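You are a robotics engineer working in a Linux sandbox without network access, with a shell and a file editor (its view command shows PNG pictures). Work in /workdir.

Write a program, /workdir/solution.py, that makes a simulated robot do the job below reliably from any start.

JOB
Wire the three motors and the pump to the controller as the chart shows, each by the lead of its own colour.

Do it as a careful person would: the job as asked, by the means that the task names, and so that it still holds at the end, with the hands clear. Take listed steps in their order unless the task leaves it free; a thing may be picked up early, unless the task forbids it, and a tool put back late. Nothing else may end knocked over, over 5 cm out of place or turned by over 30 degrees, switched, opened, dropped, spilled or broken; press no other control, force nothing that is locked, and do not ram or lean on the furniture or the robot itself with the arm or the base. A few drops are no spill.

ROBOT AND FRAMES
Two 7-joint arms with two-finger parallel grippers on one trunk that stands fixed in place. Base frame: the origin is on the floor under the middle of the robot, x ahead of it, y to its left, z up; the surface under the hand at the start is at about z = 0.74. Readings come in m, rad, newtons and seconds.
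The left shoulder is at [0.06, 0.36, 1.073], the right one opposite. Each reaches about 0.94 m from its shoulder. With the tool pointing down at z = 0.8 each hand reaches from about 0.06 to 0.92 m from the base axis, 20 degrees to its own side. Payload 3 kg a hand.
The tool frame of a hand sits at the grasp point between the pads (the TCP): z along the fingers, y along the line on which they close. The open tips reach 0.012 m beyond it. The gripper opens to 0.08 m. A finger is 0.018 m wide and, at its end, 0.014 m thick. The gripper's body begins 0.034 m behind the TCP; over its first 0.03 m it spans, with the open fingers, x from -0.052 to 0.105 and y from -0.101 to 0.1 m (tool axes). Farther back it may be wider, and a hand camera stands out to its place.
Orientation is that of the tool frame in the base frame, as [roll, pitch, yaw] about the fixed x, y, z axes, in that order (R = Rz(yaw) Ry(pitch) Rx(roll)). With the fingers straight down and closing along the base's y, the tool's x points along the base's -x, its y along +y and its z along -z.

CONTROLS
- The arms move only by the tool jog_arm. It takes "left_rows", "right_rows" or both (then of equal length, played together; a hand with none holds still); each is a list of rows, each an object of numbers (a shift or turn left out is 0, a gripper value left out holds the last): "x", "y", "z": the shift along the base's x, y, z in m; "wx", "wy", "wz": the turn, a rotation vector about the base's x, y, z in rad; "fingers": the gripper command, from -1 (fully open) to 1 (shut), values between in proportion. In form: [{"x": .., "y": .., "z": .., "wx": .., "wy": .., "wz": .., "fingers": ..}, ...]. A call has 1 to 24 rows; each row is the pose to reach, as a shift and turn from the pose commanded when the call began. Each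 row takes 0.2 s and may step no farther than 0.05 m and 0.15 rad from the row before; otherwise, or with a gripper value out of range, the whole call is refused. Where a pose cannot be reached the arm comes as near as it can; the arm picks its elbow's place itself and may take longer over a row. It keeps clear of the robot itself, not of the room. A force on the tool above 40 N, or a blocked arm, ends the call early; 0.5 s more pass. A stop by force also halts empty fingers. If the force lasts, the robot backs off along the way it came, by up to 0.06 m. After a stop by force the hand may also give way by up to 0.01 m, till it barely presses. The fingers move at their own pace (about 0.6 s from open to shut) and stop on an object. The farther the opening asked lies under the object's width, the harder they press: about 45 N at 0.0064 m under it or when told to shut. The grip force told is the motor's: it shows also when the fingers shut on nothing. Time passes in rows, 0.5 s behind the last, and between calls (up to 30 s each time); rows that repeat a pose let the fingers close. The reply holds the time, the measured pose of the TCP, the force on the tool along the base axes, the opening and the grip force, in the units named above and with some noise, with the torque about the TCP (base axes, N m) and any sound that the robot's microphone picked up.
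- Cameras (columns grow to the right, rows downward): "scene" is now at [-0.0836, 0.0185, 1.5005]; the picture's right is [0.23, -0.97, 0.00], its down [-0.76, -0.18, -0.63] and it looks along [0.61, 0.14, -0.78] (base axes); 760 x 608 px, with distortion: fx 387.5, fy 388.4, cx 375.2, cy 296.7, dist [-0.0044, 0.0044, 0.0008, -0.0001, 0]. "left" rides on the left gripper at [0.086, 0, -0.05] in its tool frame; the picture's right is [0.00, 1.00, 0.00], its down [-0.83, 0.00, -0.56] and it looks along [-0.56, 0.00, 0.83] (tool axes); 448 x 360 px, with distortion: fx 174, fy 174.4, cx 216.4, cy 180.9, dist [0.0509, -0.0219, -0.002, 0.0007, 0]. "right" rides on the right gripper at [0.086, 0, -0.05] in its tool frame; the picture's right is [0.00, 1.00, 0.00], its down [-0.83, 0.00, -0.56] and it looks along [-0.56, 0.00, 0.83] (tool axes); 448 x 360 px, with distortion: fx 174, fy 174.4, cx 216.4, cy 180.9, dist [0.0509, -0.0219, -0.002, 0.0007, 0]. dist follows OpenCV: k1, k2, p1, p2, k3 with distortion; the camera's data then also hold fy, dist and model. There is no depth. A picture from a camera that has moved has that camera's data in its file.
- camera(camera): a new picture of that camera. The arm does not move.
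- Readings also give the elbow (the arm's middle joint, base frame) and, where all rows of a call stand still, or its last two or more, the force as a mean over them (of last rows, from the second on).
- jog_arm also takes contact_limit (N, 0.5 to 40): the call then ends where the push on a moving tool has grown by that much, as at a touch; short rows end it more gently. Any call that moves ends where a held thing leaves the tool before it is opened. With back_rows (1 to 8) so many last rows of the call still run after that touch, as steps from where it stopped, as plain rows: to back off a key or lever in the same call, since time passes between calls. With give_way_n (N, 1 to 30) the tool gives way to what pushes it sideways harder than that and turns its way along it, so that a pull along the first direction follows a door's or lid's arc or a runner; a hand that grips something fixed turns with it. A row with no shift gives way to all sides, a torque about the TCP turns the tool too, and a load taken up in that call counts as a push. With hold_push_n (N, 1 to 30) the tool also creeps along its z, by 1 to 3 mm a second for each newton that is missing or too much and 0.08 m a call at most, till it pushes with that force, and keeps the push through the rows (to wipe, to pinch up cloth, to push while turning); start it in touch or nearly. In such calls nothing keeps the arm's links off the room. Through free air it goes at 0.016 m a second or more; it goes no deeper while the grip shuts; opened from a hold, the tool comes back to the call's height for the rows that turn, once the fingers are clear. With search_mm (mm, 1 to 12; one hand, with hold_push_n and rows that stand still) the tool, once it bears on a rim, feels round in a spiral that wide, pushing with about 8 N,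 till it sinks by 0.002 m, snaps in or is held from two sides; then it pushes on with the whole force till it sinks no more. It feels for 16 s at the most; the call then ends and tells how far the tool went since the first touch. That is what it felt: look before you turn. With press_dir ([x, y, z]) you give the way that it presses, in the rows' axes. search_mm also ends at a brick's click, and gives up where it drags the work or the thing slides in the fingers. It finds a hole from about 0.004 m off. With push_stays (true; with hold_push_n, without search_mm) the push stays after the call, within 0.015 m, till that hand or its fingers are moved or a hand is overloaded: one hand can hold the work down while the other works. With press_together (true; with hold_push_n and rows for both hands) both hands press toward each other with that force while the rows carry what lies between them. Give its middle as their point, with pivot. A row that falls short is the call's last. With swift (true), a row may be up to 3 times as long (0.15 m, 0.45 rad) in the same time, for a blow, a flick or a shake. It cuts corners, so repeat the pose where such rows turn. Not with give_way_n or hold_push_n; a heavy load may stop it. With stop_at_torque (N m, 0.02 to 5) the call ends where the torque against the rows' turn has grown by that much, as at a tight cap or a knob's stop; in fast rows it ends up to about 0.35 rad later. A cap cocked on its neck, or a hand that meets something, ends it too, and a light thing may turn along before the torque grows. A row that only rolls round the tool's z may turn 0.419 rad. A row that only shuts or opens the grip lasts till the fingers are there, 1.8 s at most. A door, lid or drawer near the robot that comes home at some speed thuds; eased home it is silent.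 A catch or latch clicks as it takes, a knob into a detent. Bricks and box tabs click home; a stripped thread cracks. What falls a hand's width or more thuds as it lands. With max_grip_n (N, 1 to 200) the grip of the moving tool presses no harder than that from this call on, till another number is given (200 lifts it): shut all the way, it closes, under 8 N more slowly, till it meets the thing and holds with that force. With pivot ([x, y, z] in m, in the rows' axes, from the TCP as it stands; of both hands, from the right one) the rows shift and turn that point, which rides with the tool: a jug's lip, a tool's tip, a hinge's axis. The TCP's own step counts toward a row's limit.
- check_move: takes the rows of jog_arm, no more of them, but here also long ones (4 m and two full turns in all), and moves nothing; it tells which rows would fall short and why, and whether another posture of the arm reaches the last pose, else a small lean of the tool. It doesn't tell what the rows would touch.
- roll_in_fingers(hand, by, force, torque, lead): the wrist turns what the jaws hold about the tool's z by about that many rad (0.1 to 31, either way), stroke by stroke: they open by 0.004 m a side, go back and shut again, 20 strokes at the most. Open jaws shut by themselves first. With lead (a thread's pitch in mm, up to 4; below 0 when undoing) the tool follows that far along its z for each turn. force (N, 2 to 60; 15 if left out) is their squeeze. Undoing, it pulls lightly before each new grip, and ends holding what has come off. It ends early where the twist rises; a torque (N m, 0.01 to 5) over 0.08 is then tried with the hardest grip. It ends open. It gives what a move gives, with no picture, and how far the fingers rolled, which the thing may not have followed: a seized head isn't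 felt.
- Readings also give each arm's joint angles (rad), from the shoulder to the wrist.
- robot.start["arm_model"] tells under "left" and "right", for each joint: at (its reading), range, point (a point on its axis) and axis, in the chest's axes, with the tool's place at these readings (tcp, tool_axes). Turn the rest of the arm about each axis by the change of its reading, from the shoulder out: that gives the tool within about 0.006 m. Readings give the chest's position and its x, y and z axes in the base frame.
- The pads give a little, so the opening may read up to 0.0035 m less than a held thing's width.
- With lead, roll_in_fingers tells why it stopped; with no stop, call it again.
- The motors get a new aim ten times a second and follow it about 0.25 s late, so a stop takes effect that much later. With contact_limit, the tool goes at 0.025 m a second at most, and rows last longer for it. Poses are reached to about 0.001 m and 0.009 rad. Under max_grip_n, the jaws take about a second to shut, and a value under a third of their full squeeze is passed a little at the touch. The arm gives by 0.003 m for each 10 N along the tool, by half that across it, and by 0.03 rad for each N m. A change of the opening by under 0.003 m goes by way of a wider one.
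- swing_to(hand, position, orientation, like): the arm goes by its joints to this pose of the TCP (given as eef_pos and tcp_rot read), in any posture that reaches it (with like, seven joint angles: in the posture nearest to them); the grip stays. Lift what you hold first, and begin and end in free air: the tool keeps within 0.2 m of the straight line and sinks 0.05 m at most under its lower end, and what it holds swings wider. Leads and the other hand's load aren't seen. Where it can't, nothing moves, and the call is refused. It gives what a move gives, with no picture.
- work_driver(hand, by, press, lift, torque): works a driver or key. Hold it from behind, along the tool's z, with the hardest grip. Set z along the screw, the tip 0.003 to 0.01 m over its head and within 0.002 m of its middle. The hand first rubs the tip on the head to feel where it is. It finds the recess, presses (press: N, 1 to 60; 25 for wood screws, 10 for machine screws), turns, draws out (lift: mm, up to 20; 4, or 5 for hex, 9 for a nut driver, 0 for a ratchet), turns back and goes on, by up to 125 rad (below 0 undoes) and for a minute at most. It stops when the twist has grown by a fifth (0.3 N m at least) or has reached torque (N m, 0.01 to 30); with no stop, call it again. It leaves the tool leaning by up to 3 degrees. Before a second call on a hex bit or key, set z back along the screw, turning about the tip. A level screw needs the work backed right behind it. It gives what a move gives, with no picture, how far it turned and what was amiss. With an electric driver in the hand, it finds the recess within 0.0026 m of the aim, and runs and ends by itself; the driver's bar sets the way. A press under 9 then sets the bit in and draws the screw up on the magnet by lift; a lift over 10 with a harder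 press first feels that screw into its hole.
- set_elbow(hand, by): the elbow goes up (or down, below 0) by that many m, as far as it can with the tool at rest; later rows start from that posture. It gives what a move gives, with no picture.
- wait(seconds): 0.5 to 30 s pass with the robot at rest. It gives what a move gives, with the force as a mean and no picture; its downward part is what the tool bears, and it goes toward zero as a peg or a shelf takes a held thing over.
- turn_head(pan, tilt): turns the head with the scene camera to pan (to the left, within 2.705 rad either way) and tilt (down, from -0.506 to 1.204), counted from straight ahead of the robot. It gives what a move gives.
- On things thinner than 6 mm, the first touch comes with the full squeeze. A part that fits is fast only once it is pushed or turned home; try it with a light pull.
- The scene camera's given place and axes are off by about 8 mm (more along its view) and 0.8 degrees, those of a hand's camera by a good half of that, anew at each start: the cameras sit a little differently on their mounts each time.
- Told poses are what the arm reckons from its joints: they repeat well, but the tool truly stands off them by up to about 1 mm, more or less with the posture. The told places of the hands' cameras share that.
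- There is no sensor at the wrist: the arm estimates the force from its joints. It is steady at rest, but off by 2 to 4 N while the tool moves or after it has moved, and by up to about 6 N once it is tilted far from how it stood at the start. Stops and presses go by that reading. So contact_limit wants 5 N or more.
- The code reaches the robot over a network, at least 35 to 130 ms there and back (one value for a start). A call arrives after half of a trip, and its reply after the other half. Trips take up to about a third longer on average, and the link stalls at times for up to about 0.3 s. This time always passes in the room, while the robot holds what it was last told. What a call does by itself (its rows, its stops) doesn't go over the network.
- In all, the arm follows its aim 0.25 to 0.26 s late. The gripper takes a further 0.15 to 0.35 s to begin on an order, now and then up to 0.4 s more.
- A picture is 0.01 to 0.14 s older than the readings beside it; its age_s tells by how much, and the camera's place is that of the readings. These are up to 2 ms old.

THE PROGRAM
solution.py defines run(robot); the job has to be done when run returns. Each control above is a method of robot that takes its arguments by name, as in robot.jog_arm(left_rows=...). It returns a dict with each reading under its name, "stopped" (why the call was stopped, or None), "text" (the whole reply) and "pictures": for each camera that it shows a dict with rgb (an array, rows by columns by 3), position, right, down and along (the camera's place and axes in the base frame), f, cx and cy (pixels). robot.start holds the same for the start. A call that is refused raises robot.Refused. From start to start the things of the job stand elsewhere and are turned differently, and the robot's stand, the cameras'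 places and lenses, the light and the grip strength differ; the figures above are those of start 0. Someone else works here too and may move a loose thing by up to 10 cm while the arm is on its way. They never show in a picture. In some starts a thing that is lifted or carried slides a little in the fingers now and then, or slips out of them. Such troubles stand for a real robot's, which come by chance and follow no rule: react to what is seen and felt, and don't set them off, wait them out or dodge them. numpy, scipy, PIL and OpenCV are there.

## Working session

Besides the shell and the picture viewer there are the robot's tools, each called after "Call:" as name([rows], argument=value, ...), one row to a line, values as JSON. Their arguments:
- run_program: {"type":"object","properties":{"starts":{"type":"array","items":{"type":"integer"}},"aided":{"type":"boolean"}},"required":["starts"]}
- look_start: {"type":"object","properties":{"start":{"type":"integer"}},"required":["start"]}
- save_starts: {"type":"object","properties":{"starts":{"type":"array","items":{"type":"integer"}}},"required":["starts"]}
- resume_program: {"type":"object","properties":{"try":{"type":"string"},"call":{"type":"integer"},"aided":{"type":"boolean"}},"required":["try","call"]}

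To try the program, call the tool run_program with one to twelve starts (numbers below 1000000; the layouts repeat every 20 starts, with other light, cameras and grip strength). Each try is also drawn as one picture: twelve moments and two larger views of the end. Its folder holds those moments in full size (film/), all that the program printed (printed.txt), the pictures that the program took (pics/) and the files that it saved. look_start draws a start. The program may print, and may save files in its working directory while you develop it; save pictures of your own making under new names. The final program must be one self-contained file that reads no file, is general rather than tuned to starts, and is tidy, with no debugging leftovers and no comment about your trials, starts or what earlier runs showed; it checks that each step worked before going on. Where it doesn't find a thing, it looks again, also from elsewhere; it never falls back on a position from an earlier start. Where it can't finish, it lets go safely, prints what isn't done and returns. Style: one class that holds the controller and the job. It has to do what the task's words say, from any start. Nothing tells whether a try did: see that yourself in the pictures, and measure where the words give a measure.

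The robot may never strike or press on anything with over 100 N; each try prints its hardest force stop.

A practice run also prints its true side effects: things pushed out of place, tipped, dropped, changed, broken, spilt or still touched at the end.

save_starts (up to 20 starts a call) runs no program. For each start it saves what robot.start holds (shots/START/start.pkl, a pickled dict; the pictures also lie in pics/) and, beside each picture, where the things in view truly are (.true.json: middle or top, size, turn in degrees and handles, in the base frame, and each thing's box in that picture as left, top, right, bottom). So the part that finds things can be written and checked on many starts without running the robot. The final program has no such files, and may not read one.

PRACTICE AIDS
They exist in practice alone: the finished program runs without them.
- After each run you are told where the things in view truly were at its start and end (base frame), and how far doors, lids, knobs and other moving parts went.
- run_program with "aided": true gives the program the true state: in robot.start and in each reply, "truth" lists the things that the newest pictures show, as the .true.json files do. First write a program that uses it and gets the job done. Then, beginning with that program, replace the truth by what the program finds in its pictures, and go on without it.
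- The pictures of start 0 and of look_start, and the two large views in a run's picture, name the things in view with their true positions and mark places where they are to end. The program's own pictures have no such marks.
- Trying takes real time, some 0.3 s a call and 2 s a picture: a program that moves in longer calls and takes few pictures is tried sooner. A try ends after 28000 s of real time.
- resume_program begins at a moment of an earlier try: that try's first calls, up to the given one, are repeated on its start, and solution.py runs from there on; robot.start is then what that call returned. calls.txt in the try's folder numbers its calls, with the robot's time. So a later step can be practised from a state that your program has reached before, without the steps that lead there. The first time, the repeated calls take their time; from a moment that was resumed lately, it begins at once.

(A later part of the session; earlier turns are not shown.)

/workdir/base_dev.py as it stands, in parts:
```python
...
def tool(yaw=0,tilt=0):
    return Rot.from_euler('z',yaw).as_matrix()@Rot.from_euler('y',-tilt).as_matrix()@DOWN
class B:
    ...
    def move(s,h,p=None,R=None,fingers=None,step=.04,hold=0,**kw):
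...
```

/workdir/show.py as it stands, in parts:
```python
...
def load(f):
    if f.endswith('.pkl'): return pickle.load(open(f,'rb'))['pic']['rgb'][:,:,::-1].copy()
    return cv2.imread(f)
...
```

```bash
cd /workdir; cat > flt.py <<'E'
import sys,re
for l in sys.stdin:
    l=l.rstrip()
    l=l.replace('move right ','').replace('(right hand): the force on the tool changed by as much as was asked; the commanded pose now lies on the row\'s line, as far along as the tool got','CONTACT').replace('the right tool went since the first touch','went').replace('; the commanded pose is now the measured one','').replace('stopped in row','row')
    l=re.sub(r'^([\d.]+) \[.*?\] err (\[.*?\]) \[.*?\]',r'\1 \2',l)
    if l: print(l)
E
R=$(ls -d runs/*_start0 | tail -1); python3 flt.py < $R/printed.txt | sed 's/, (\[0.587.*//' ; R2=$(ls -d runs/*_start60 | tail -1); python3 flt.py < $R2/printed.txt | grep -E "OFF|went|DRAG|snap [0-9]" | cut -c1-150| sed 's/, (\[0.587.*//'
python3 -c "
from lib import *
ims=[]
for R in ('$R','$R2'):
  ims.append(np.hstack([cv2.resize(np.clip(pickle.load(open(f'{R}/snap_{i}.pkl','rb'))['pic']['rgb'][205:305,175:270,::-1]*1.4,0,255).astype(np.uint8),None,fx=6,fy=6,interpolation=cv2.INTER_CUBIC) for i in (1,2,4)]))
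cv2.imwrite('v/z.png',np.vstack(ims))"
```

```text
move left 2.2 [0.35 0.5  1.  ] err [-0.7 -0.3 -0.4] [-0.002  0.    -0.   ] [-0.5, -2.3, 0.4] 0.08 0.0 []
5.6 [-0.2  0.6 -0.4] [-1.2, -1.4, 0.3] 0.0317 0.1 []
8.6 [ 0.   0.  -0.5] [-0.1, -1.2, 1.0] 0.0317 0.0 []
9.9 [-0.1 -0.1 -0.6] [-1.2, -0.2, 0.6] 0.0171 45.0 []
snap 1 [([0.543, -0.019, 0.747], 12.0, 91, [0.74, 0.755])
11.4 [-0.3  0.1  0.4] [0.3, -0.4, -1.1] 0.0171 44.8 []
14.9 [0.1 0.  0.1] [-1.6, -2.4, -0.5] 0.0171 44.8 []
snap 2 [([0.611, 0.056, 0.786], -89.0, 91, [0.779, 0.794]), ([0.589, -0.009, 0.747], 4.0, 90, [0.74, 0.754])]
OFFSET 0 0
17.1 [-0.3 -0.4 -0.1] [0.8, -2.4, -0.8] 0.0171 45.2 []
19.8 [-12.3   0.6  -1.4] [2.6, 2.3, -4.3] 0.0169 44.8 ["row 10 CONTACT"]
snap 3 [([0.665, 0.056, 0.785], -89.0, 91, [0.777, 0.792]), ([0.59, -0.008, 0.747], 0.0, 90, [0.74, 0.754])]
23.4 [3.3 0.  0.4] [-2.5, -0.5, -0.4] 0.0169 45.5 ['went: [0.0026, 0.0002, 0.0003]', 'heard: snap', 'row 9 (right hand): it sank and bears again, or is held from two sides']
snap 4 [([0.668, 0.056, 0.785], -90.0, 90, [0.778, 0.792]), ([0.59, -0.008, 0.747], 0.0, 90, [0.74, 0.754])]
24.9 [2. 0. 0.] [2.6, 0.7, -0.9] 0.0169 44.9 []
26.4 [ 3.5 -0.2  0. ] [6.4, 0.1, -2.3] 0.0169 44.9 []
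27.8 [ 3.8 -0.2  0.1] [9.2, 3.1, -4.1] 0.0169 45.5 []
29.3 [ 0.7 -0.2  0. ] [-0.7, -0.4, 0.5] 0.0169 44.8 []
30.7 [0.2 0.1 0.2] [0.5, -2.1, 0.2] 0.0169 44.6 ['heard: pop']
32.2 [ 0.4  0.4 -0.3] [0.0, -1.5, 0.6] 0.0169 44.4 []
34.0 [ 1.   0.4 -0.5] [1.1, -1.1, -2.2] 0.0169 44.9 []
OFFSET 1.2 0
35.2 [ 0.  -0.5  0.1] [-0.2, -0.2, -0.6] 0.0169 45.1 []
37.9 [-13.   -0.5  -1.2] [-1.1, 1.0, -1.5] 0.0169 44.9 ["row 10 CONTACT"]
snap 5 [([0.664, 0.056, 0.785], -90.0, 90, [0.778, 0.792]), ([0.638, 0.002, 0.747], -41.0, 90, [0.74, 0.754])]
42.9 [4.  0.1 0.3] [-1.6, -1.7, -1.7] 0.0169 45.3 ['went: [0.0041, -0.0001, 0.0004]', 'heard: snap', 'row 9 (right hand): it sank and bears again, or is held from two sides']
snap 6 [([0.668, 0.056, 0.785], -90.0, 90, [0.778, 0.792]), ([0.64, 0.002, 0.747], -42.0, 90, [0.74, 0.754])]
46.1 [ 0.1  0.1 -0.5] [0.7, -0.3, -0.3] 0.0169 45.0 ['heard: pop']
OFFSET 0 1.2
47.4 [ 0.5 -0.3 -0.3] [-1.9, -0.7, 0.0] 0.0169 45.5 []
50.6 [-9.4  0.7 -2. ] [-1.2, -1.7, -2.3] 0.0169 45.0 ['heard: snap', "row 13 CONTACT"]
snap 7 [([0.668, 0.056, 0.785], -90.0, 89, [0.778, 0.793]), ([0.648, 0.003, 0.747], -51.0, 90, [0.74, 0.754])]
57.7 [ 0.1  0.3 -0.1] [-1.4, 1.0, -0.3] 0.0169 44.5 ['went: [0.0, 0.0003, -0.0002]', 'row 9 (right hand): it sank and bears again, or is held from two sides']
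snap 8 [([0.668, 0.056, 0.785], -90.0, 89, [0.778, 0.792]), ([0.648, 0.003, 0.747], -51.0, 90, [0.74, 0.754])]
60.9 [0.8 0.5 0.4] [-0.1, -1.7, -1.4] 0.0169 45.0 ['heard: pop']
OFFSET 0 -1.2
62.1 [ 0.7 -0.3 -0.2] [-0.6, -0.4, -1.5] 0.0169 44.8 []
64.7 [-12.7   0.4   0.4] [1.8, 0.6, -1.6] 0.0169 45.4 ["row 10 CONTACT"]
snap 9 [([0.664, 0.056, 0.785], -90.0, 89, [0.778, 0.792]), ([0.653, 0.003, 0.747], -60.0, 90, [0.74, 0.754])]
67.4 [3.6 0.4 0.4] [-1.6, -0.4, 0.5] 0.0169 45.0 ['went: [0.0028, 0.0002, 0.0003]', 'heard: snap', 'row 9 (right hand): it sank and bears again, or is held from two sides']
snap 10 [([0.668, 0.056, 0.786], -90.0, 88, [0.778, 0.793]), ([0.653, 0.003, 0.747], -60.0, 90, [0.74, 0.754])]
70.6 [ 0.2 -0.3 -0.8] [1.3, -1.0, -0.7] 0.0169 44.8 ['heard: pop']
OFFSET -2.2 0
71.8 [ 0.3 -0.2 -0.2] [0.4, 1.1, -1.0] 0.0169 45.1 []
73.9 [-18.1   0.3  -1.3] [-2.0, -1.3, 0.1] 0.0169 44.8 ["row 7 CONTACT"]
snap 11 [([0.659, 0.054, 0.785], -90.0, 89, [0.777, 0.792]), ([0.654, 0.003, 0.747], -65.0, 90, [0.74, 0.754])]
79.2 [9.1 2.5 0.8] [-1.8, -3.2, -0.4] 0.0169 45.2 ['went: [0.0088, 0.0024, 0.0003]', 'heard: snap', 'row 9 (right hand): it sank and bears again, or is held from two sides']
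snap 12 [([0.668, 0.056, 0.785], -90.0, 89, [0.778, 0.793]), ([0.655, 0.003, 0.747], -67.0, 90, [0.74, 0.754])]
82.5 [ 0.5  0.4 -0.3] [2.1, 0.0, -0.8] 0.0169 45.4 ['heard: pop']
OFFSET 0 2.2
83.7 [ 0.3 -0.3 -0.6] [-3.1, -0.4, -0.7] 0.0169 45.3 []
86.0 [-18.    0.8  -0.9] [-1.5, -2.5, 0.0] 0.0169 45.6 ["row 8 CONTACT"]
snap 13 [([0.659, 0.056, 0.787], -90.0, 89, [0.78, 0.795]), ([0.656, 0.003, 0.747], -67.0, 90, [0.74, 0.754])]
90.8 [ 9.  -0.1 -1.4] [-4.1, -0.9, -0.8] 0.0169 44.6 ['went: [0.0089, 0.0001, -0.0014]', 'heard: snap', 'row 9 (right hand): it sank and bears again, or is held from two sides']
snap 14 [([0.668, 0.056, 0.786], -90.0, 87, [0.778, 0.794]), ([0.656, 0.003, 0.747], -68.0, 90, [0.74, 0.754])]
94.0 [ 0.9 -0.1 -0.4] [1.9, -0.5, 1.1] 0.0169 45.1 ['heard: pop']
OFFSET 1 -2.5
95.2 [-0.1  0.3 -0.2] [-1.0, -0.4, -0.1] 0.0169 45.0 []
97.5 [-17.8   0.9  -0.9] [-0.9, -2.9, -0.2] 0.0169 45.0 ["row 8 CONTACT"]
snap 15 [([0.659, 0.057, 0.783], -90.0, 88, [0.775, 0.79]), ([0.657, 0.004, 0.747], -70.0, 90, [0.74, 0.754])]
103.6 [ 8.7 -1.4  3.1] [-1.5, -1.1, 1.1] 0.0169 44.9 ['went: [0.0086, -0.0012, 0.0027]', 'heard: snap', 'row 9 (right hand): it sank and bears again, or is held from two sides']
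snap 16 [([0.668, 0.056, 0.786], -90.0, 88, [0.778, 0.794]), ([0.658, 0.004, 0.747], -72.0, 90, [0.74, 0.754])]
105.0 [0.1 0.  0. ] [-1.5, -0.7, 0.6] 0.0239 0.1 []
106.6 [ 0.8 -0.1 -0.4] [-0.3, 1.7, -0.5] 0.0239 0.1 []
snap 17 [([0.668, 0.056, 0.786], -90.0, 88, [0.778, 0.794]), ([0.658, 0.004, 0.747], -72.0, 90, [0.74, 0.754])]
DRAG
108.2 [ 1.3 -0.3  0. ] [-0.2, -1.8, -1.7] 0.0 34.3 []
109.4 [ 0.3  0.  -0.2] [-0.2, -0.2, -1.6] 0.0 34.7 []
112.0 [0.1 0.3 3.2] [-2.1, -0.3, -0.7] 0.0 34.9 ["row 9 CONTACT"]
snap 18 [([0.61, 0.141, 0.747], -148.0, 90, [0.74, 0.754]), ([0.645, 0.168, 0.747], -145.0, 90, [0.74, 0.754])]
116.0 [ 0.  -0.6 -3. ] [-0.4, -0.2, -1.4] 0.0 34.9 []
snap 19 [([0.61, 0.141, 0.747], -148.0, 90, [0.74, 0.754]), ([0.648, 0.181, 0.747], -147.0, 90, [0.74, 0.754])]
117.1 [ 0.   0.5 -0.7] [1.0, 0.0, -1.3] 0.0 34.8 []
118.4 [-0.1  0.9 -0.2] [1.8, 1.7, -0.7] 0.0 34.7 []
120.9 [0.6 0.6 3.1] [-1.2, -0.3, 1.2] 0.0 35.1 ["row 9 CONTACT"]
124.3 [-1.   0.1  0.2] [0.2, -0.1, -0.3] 0.0 34.1 []
snap 20 [([0.609, 0.141, 0.747], -149.0, 90, [0.74, 0.754]), ([0.648, 0.181, 0.747], -147.0, 90, [0.74, 0.754])]
125.5 [-0.1  0.  -0.3] [2.0, 0.9, -0.4] 0.0 34.9 []
snap 21 [([0.609, 0.141, 0.747], -149.0, 90, [0.74, 0.754]), ([0.648, 0.181, 0.747], -147.0, 90, [0.74, 0.754])]
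snap 22 [([0.668, 0.056, 0.786], -90.0, 88, [0.778, 0.794]), ([0.658, 0.004, 0.747], -72.0, 90, [0.74, 0.754])]
snap 1 [([0.544, -0.019, 0.747], 11.0, 90, [0.74, 0.754])
snap 2 [([0.611, 0.055, 0.785], -89.0, 90, [0.778, 0.792]), ([0.589, -0.009, 0.747], 2.0, 90, [0.74, 0.754])]
OFFSET 0 0
snap 3 [([0.665, 0.056, 0.785], -90.0, 90, [0.778, 0.792]), ([0.623, -0.001, 0.747], -32.0, 90, [0.74, 0.754])]
21.2 [3.6 0.1 0.1] [-2.6, -2.3, -0.1] 0.0175 19.5 ['went: [0.0028, 0.0001, 0.0001]', 'heard: snap', 'row 9 (right hand): it sank and bears again, or i
snap 4 [([0.668, 0.056, 0.785], -90.0, 89, [0.778, 0.793]), ([0.64, 0.001, 0.747], -42.0, 90, [0.74, 0.754])]
OFFSET 1.2 0
snap 5 [([0.664, 0.056, 0.785], -90.0, 90, [0.778, 0.792]), ([0.651, 0.001, 0.747], -53.0, 90, [0.74, 0.754])]
38.8 [4.4 0.2 0.2] [-1.5, -1.0, 0.6] 0.0175 20.3 ['went: [0.0042, -0.0001, 0.0002]', 'heard: snap', 'row 9 (right hand): it sank and bears again, or i
snap 6 [([0.668, 0.056, 0.785], -90.0, 89, [0.778, 0.793]), ([0.651, 0.001, 0.747], -53.0, 90, [0.74, 0.754])]
OFFSET 0 1.2
snap 7 [([0.666, 0.056, 0.785], -90.0, 89, [0.778, 0.793]), ([0.654, 0.001, 0.747], -63.0, 90, [0.74, 0.754])]
48.1 [2.1 0.2 0.1] [-3.5, -1.5, -0.9] 0.0175 19.9 ['went: [0.0015, 0.0001, 0.0002]', 'heard: snap', 'row 9 (right hand): it sank and bears again, or i
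snap 8 [([0.668, 0.056, 0.786], -90.0, 88, [0.778, 0.793]), ([0.655, 0.001, 0.747], -63.0, 90, [0.74, 0.754])]
OFFSET 0 -1.2
snap 9 [([0.659, 0.056, 0.783], -90.0, 89, [0.776, 0.791]), ([0.656, 0.001, 0.747], -68.0, 90, [0.74, 0.754])]
60.0 [8.8 0.1 2.6] [-6.0, -1.4, 0.1] 0.0175 19.8 ['went: [0.0088, 0.0002, 0.0025]', 'heard: snap', 'row 9 (right hand): it sank and bears again, or is
snap 10 [([0.668, 0.056, 0.786], -90.0, 88, [0.778, 0.793]), ([0.656, 0.001, 0.747], -68.0, 90, [0.74, 0.754])]
OFFSET -2.2 0
snap 11 [([0.659, 0.054, 0.784], -90.0, 89, [0.777, 0.791]), ([0.656, 0.001, 0.747], -70.0, 90, [0.74, 0.754])]
71.7 [9.2 1.5 1.1] [-1.5, -2.9, -0.7] 0.0175 19.5 ['went: [0.009, 0.0017, 0.0011]', 'heard: snap', 'row 9 (right hand): it sank and bears again, or is
snap 12 [([0.668, 0.056, 0.785], -90.0, 89, [0.778, 0.793]), ([0.657, 0.001, 0.747], -71.0, 90, [0.74, 0.754])]
OFFSET 0 2.2
snap 13 [([0.664, 0.056, 0.786], -90.0, 87, [0.778, 0.794]), ([0.657, 0.001, 0.747], -73.0, 90, [0.74, 0.754])]
82.8 [3.7 0.2 0.1] [-4.5, -1.2, 0.8] 0.0175 19.7 ['went: [0.003, 0.0, 0.0002]', 'heard: snap', 'row 9 (right hand): it sank and bears again, or is hel
snap 14 [([0.668, 0.056, 0.786], -90.0, 86, [0.778, 0.794]), ([0.658, 0.001, 0.747], -74.0, 90, [0.74, 0.754])]
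OFFSET 1 -2.5
snap 15 [([0.659, 0.057, 0.782], -90.0, 88, [0.774, 0.79]), ([0.662, 0.001, 0.747], -74.0, 90, [0.74, 0.754])]
95.0 [ 8.9 -0.7  3.8] [-3.9, -2.2, -0.9] 0.0175 19.9 ['went: [0.0088, -0.0008, 0.004]', 'heard: snap', 'row 9 (right hand): it sank and bears again, o
snap 16 [([0.668, 0.056, 0.786], -90.0, 87, [0.778, 0.794]), ([0.662, 0.001, 0.747], -74.0, 90, [0.74, 0.754])]
snap 17 [([0.668, 0.056, 0.786], -90.0, 87, [0.778, 0.794]), ([0.662, 0.001, 0.747], -74.0, 90, [0.74, 0.754])]
DRAG
snap 18 [([0.61, 0.141, 0.747], -148.0, 90, [0.74, 0.754]), ([0.645, 0.168, 0.747], -145.0, 90, [0.74, 0.754])]
snap 19 [([0.61, 0.141, 0.747], -148.0, 90, [0.74, 0.754]), ([0.635, 0.18, 0.747], -155.0, 90, [0.74, 0.754])]
snap 20 [([0.605, 0.139, 0.747], -149.0, 90, [0.74, 0.754]), ([0.635, 0.18, 0.747], -155.0, 90, [0.74, 0.754])]
snap 21 [([0.605, 0.139, 0.747], -149.0, 90, [0.74, 0.754]), ([0.635, 0.18, 0.747], -155.0, 90, [0.74, 0.754])]
snap 22 [([0.668, 0.056, 0.786], -90.0, 87, [0.778, 0.794]), ([0.662, 0.001, 0.747], -74.0, 90, [0.74, 0.754])]
```

View /workdir/v/z.png

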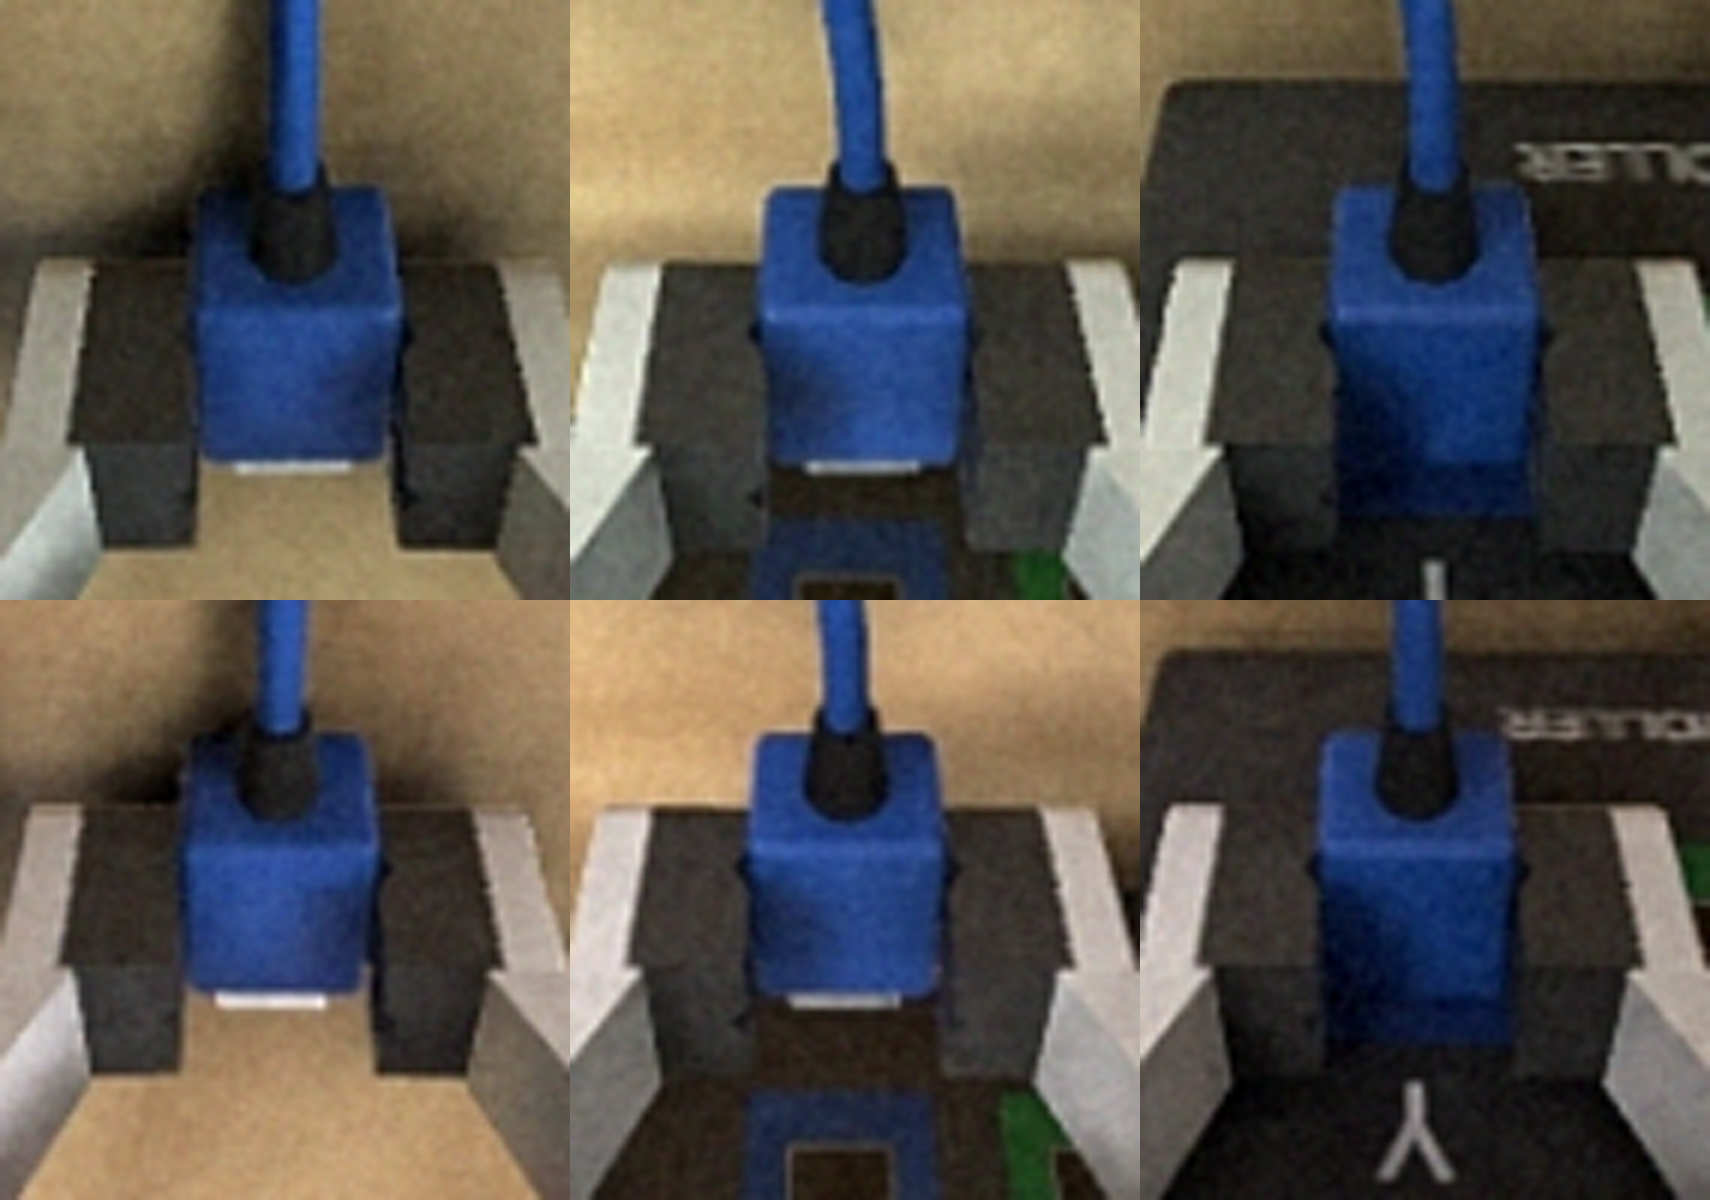

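```bash
cd /workdir; cat base_dev.py - > solution.py <<'E'
import io,contextlib
def run(robot):
    b=B(robot);h='left';rad=np.radians
    def q(*a,**k):
        with contextlib.redirect_stdout(io.StringIO()): r=b.move(*a,**k)
        if r['stopped']: print('   stop',r['stopped'][:80])
        return r
    def get(near):
        t=[x for x in robot.camera(camera=h)['truth'] if x['name']=='red plug']
        return min(t,key=lambda x:np.linalg.norm(np.array(x['centre'])-near))
    t=min([x for x in robot.start['truth'] if x['name']=='red plug'],key=lambda x:x['centre'][0])
    sel=0 if t['centre'][1]<.05 else 1
    q('right',[.35,-.5,1.0],tool())
    home=np.array(t['centre']);ny=rad(t['yaw']+90)
    q(h,home+[0,0,.05],tool(ny),fingers=.2);q(h,home+[0,0,.01],step=.015);q(h,fingers=1)
    q(h,home+[0,0,.02]);home=home+[-.02,-.03,0];q(h,home+[0,0,.02]);q(h,home+[0,0,.0105]);q(h,fingers=.2);q(h,home+[0,0,.05])
    trials=[[(0,.3,.0115),(0,.55,.0115),(0,.55,.009),(12,0,.0115),(-12,.3,.0105),(12,.55,.009),(-12,.55,.009),(22,0,.0115),(22,.55,.009),(-22,.55,.009)],
            [(70,.5,.002),(-70,.5,.002),(55,.5,.002),(-55,.5,.002),(40,.5,.002),(-40,.5,.002),(28,.5,.002),(-28,.5,.002),(40,0,.004),(60,0,.004)]][sel]
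    c=home
    for al,tilt,zt in trials:
        t=get(c);c=np.array(t['centre']);ny=rad(t['yaw']+90)
        if t['foot_top_z'][1]>.7565: print('on side');break
        yaw=ny+rad(90-al); R=tool(yaw,tilt)
        fw=np.array([np.cos(yaw),np.sin(yaw),0]);ax=np.array([np.cos(ny),np.sin(ny),0])
        low=.012*np.sin(tilt)-.009*np.cos(tilt)
        P=c+(ax*.004 if zt<.005 and abs(al)<50 else 0)-fw*((low+.003) if tilt else 0);P[2]=.74+zt+.012*np.cos(tilt)+.009*np.sin(tilt)
        op=-.3 if zt<.005 else 0
        q(h,P+[0,0,.035],R,fingers=op)
        q(h,P,R,step=.012,contact_limit=8)
        t1=get(c)
        r=q(h,fingers=1,max_grip_n=15)
        o=r[h+'_opening']
        D=np.r_[(home-c)[:2],.015]
        r=q(h,P+D,hold=3)
        t2=get(c)
        print(al,tilt,zt,'open',o,r[h+'_opening'],'down',(np.array(t1['centre'])-c)*1e3,'lift',(np.array(t2['centre'])-c-D)*1e3,t2['yaw']-t['yaw'],t2['tilt'],round(np.ptp(t2['foot_top_z']),3))
        q(h,P+D-[0,0,.0145]);q(h,fingers=op);q(h,P+D+[0,0,.03])
    print(' '*2500)
E
```

```text
(no output)
```

Call:
run_program(starts=[6,14], aided=true)

```text
start 6: the program ran to its end; ended at 110 s after 109 calls; force stops 0; side effects: none; picture: runs/007_start6/film.png
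truly, at the start (base frame, m): red lead middle [0.547, 0.169, 0.742]; red plug middle [0.547, 0.026, 0.747], turned -171.0 degrees; red plug middle [0.591, 0.033, 0.747], turned -171.0 degrees; blue lead middle [0.733, -0.224, 0.742]; blue plug middle [0.679, -0.092, 0.747], turned 13.0 degrees; blue plug middle [0.722, -0.081, 0.747], turned 13.0 degrees; yellow lead middle [0.737, 0.311, 0.742]; yellow plug middle [0.69, 0.176, 0.747], turned 170.0 degrees; yellow plug middle [0.733, 0.168, 0.747], turned 170.0 degrees; green lead middle [0.579, -0.172, 0.742]; green plug middle [0.59, -0.029, 0.747], turned -13.0 degrees; green plug middle [0.633, -0.039, 0.747], turned -13.0 degrees
truly, at the end (base frame, m): red lead middle [0.517, 0.149, 0.741]; red plug middle [0.534, 0.001, 0.747], turned -151.0 degrees; red plug middle [0.591, 0.032, 0.747], turned -172.0 degrees; blue lead middle [0.733, -0.224, 0.742]; blue plug middle [0.679, -0.092, 0.747], turned 13.0 degrees; blue plug middle [0.722, -0.081, 0.747], turned 13.0 degrees; yellow lead middle [0.737, 0.311, 0.742]; green lead middle [0.579, -0.172, 0.742]; green plug middle [0.59, -0.029, 0.747], turned -13.0 degrees; green plug middle [0.633, -0.039, 0.747], turned -13.0 degrees

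start 14: the program ran to its end; ended at 130 s after 109 calls; force stops 1, the hardest at 40 N; side effects: none; picture: runs/007_start14/film.png
truly, at the start (base frame, m): red lead middle [0.543, 0.232, 0.742]; red plug middle [0.532, 0.09, 0.747], turned -175.0 degrees; red plug middle [0.576, 0.093, 0.747], turned -175.0 degrees; blue lead middle [0.656, -0.308, 0.742]; blue plug middle [0.645, -0.165, 0.747], turned -4.0 degrees; blue plug middle [0.689, -0.168, 0.747], turned -4.0 degrees; yellow lead middle [0.618, 0.136, 0.742]; yellow plug middle [0.563, 0.002, 0.747], turned 173.0 degrees; yellow plug middle [0.607, -0.003, 0.747], turned 173.0 degrees; green lead middle [0.515, -0.334, 0.742]; green plug middle [0.514, -0.191, 0.747], turned -9.0 degrees; green plug middle [0.558, -0.197, 0.747], turned -9.0 degrees; wiring chart middle [0.996, 0.053, 0.873], turned -106.0 degrees
truly, at the end (base frame, m): red lead middle [0.514, 0.213, 0.742]; red plug middle [0.512, 0.06, 0.747], turned -174.0 degrees; red plug middle [0.576, 0.093, 0.747], turned -176.0 degrees; blue lead middle [0.656, -0.308, 0.742]; blue plug middle [0.645, -0.165, 0.747], turned -4.0 degrees; blue plug middle [0.689, -0.168, 0.747], turned -4.0 degrees; yellow lead middle [0.618, 0.136, 0.742]; yellow plug middle [0.563, 0.002, 0.747], turned 173.0 degrees; yellow plug middle [0.607, -0.003, 0.747], turned 173.0 degrees; green lead middle [0.515, -0.334, 0.742]; green plug middle [0.514, -0.191, 0.747], turned -9.0 degrees; green plug middle [0.558, -0.197, 0.747], turned -9.0 degrees
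```

```bash
cd /workdir; for r in runs/007*; do echo $r; cut -c1-200 $r/printed.txt; done
```

```text
runs/007_start14
70 0.5 0.002 open 0.0176 0.0176 down [0. 0. 0.] lift [0. 1. 0.] 20.0 90 0.014
-70 0.5 0.002 open 0.0176 0.0176 down [0. 0. 0.] lift [0. 0. 0.] 339.0 90 0.014
   stop stopped in row 4 (left hand): the held thing left the tool; the commanded pose i
55 0.5 0.002 open 0.0264 0.0136 down [0. 0. 0.] lift [ -5.  -3. -15.] -347.0 90 0.014
   stop stopped in row 1 (left hand): the force on the tool passed its limit at 40 N (th
-55 0.5 0.002 open 0.028 0.028 down [0. 0. 0.] lift [1. 0. 1.] 1.0 91 0.015
40 0.5 0.002 open 0.0336 0.0336 down [0. 0. 0.] lift [-2. -1.  0.] -1.0 90 0.014
-40 0.5 0.002 open 0.0336 0.0336 down [0. 0. 0.] lift [ 1. -1.  1.] 0.0 90 0.014
28 0.5 0.002 open 0.0348 0.0348 down [0. 0. 0.] lift [-1. -1.  0.] 2.0 90 0.015
-28 0.5 0.002 open 0.0348 0.0348 down [0. 0. 0.] lift [ 3. -1. -1.] -6.0 90 0.015
40 0 0.004 open 0.0336 0.0336 down [0. 0. 0.] lift [-1. -1.  0.] -1.0 90 0.014
60 0 0.004 open 0.0268 0.0268 down [0. 0. 0.] lift [0. 0. 1.] 1.0 90 0.014
                                                                                                                                                                                                        
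runs/007_start6
0 0.3 0.0115 open 0.023 0.023 down [0. 0. 0.] lift [0. 0. 0.] 0.0 90 0.014
0 0.55 0.0115 open 0.023 0.023 down [0. 0. 0.] lift [ 0. -1.  0.] 1.0 90 0.014
0 0.55 0.009 open 0.0234 0.0234 down [1. 0. 0.] lift [ 3.  0. -1.] -1.0 87 0.016
12 0 0.0115 open 0.023 0.023 down [0. 0. 0.] lift [-3.  0.  0.] 348.0 90 0.015
-12 0.3 0.0105 open 0.023 0.023 down [0. 0. 0.] lift [2. 0. 0.] -348.0 90 0.014
12 0.55 0.009 open 0.0234 0.0234 down [0. 0. 0.] lift [ 4. -1. -1.] 348.0 90 0.014
-12 0.55 0.009 open 0.023 0.023 down [0. 0. 0.] lift [ 4.  1. -1.] 12.0 89 0.014
22 0 0.0115 open 0.0278 0.0278 down [0. 0. 0.] lift [ 0. -1.  0.] -1.0 90 0.014
22 0.55 0.009 open 0.0282 0.0282 down [0. 0. 0.] lift [-1.  0.  0.] 2.0 90 0.014
-22 0.55 0.009 open 0.023 0.023 down [0. 1. 1.] lift [7. 5. 0.] 20.0 90 0.014
                                                                                                                                                                                                        
```

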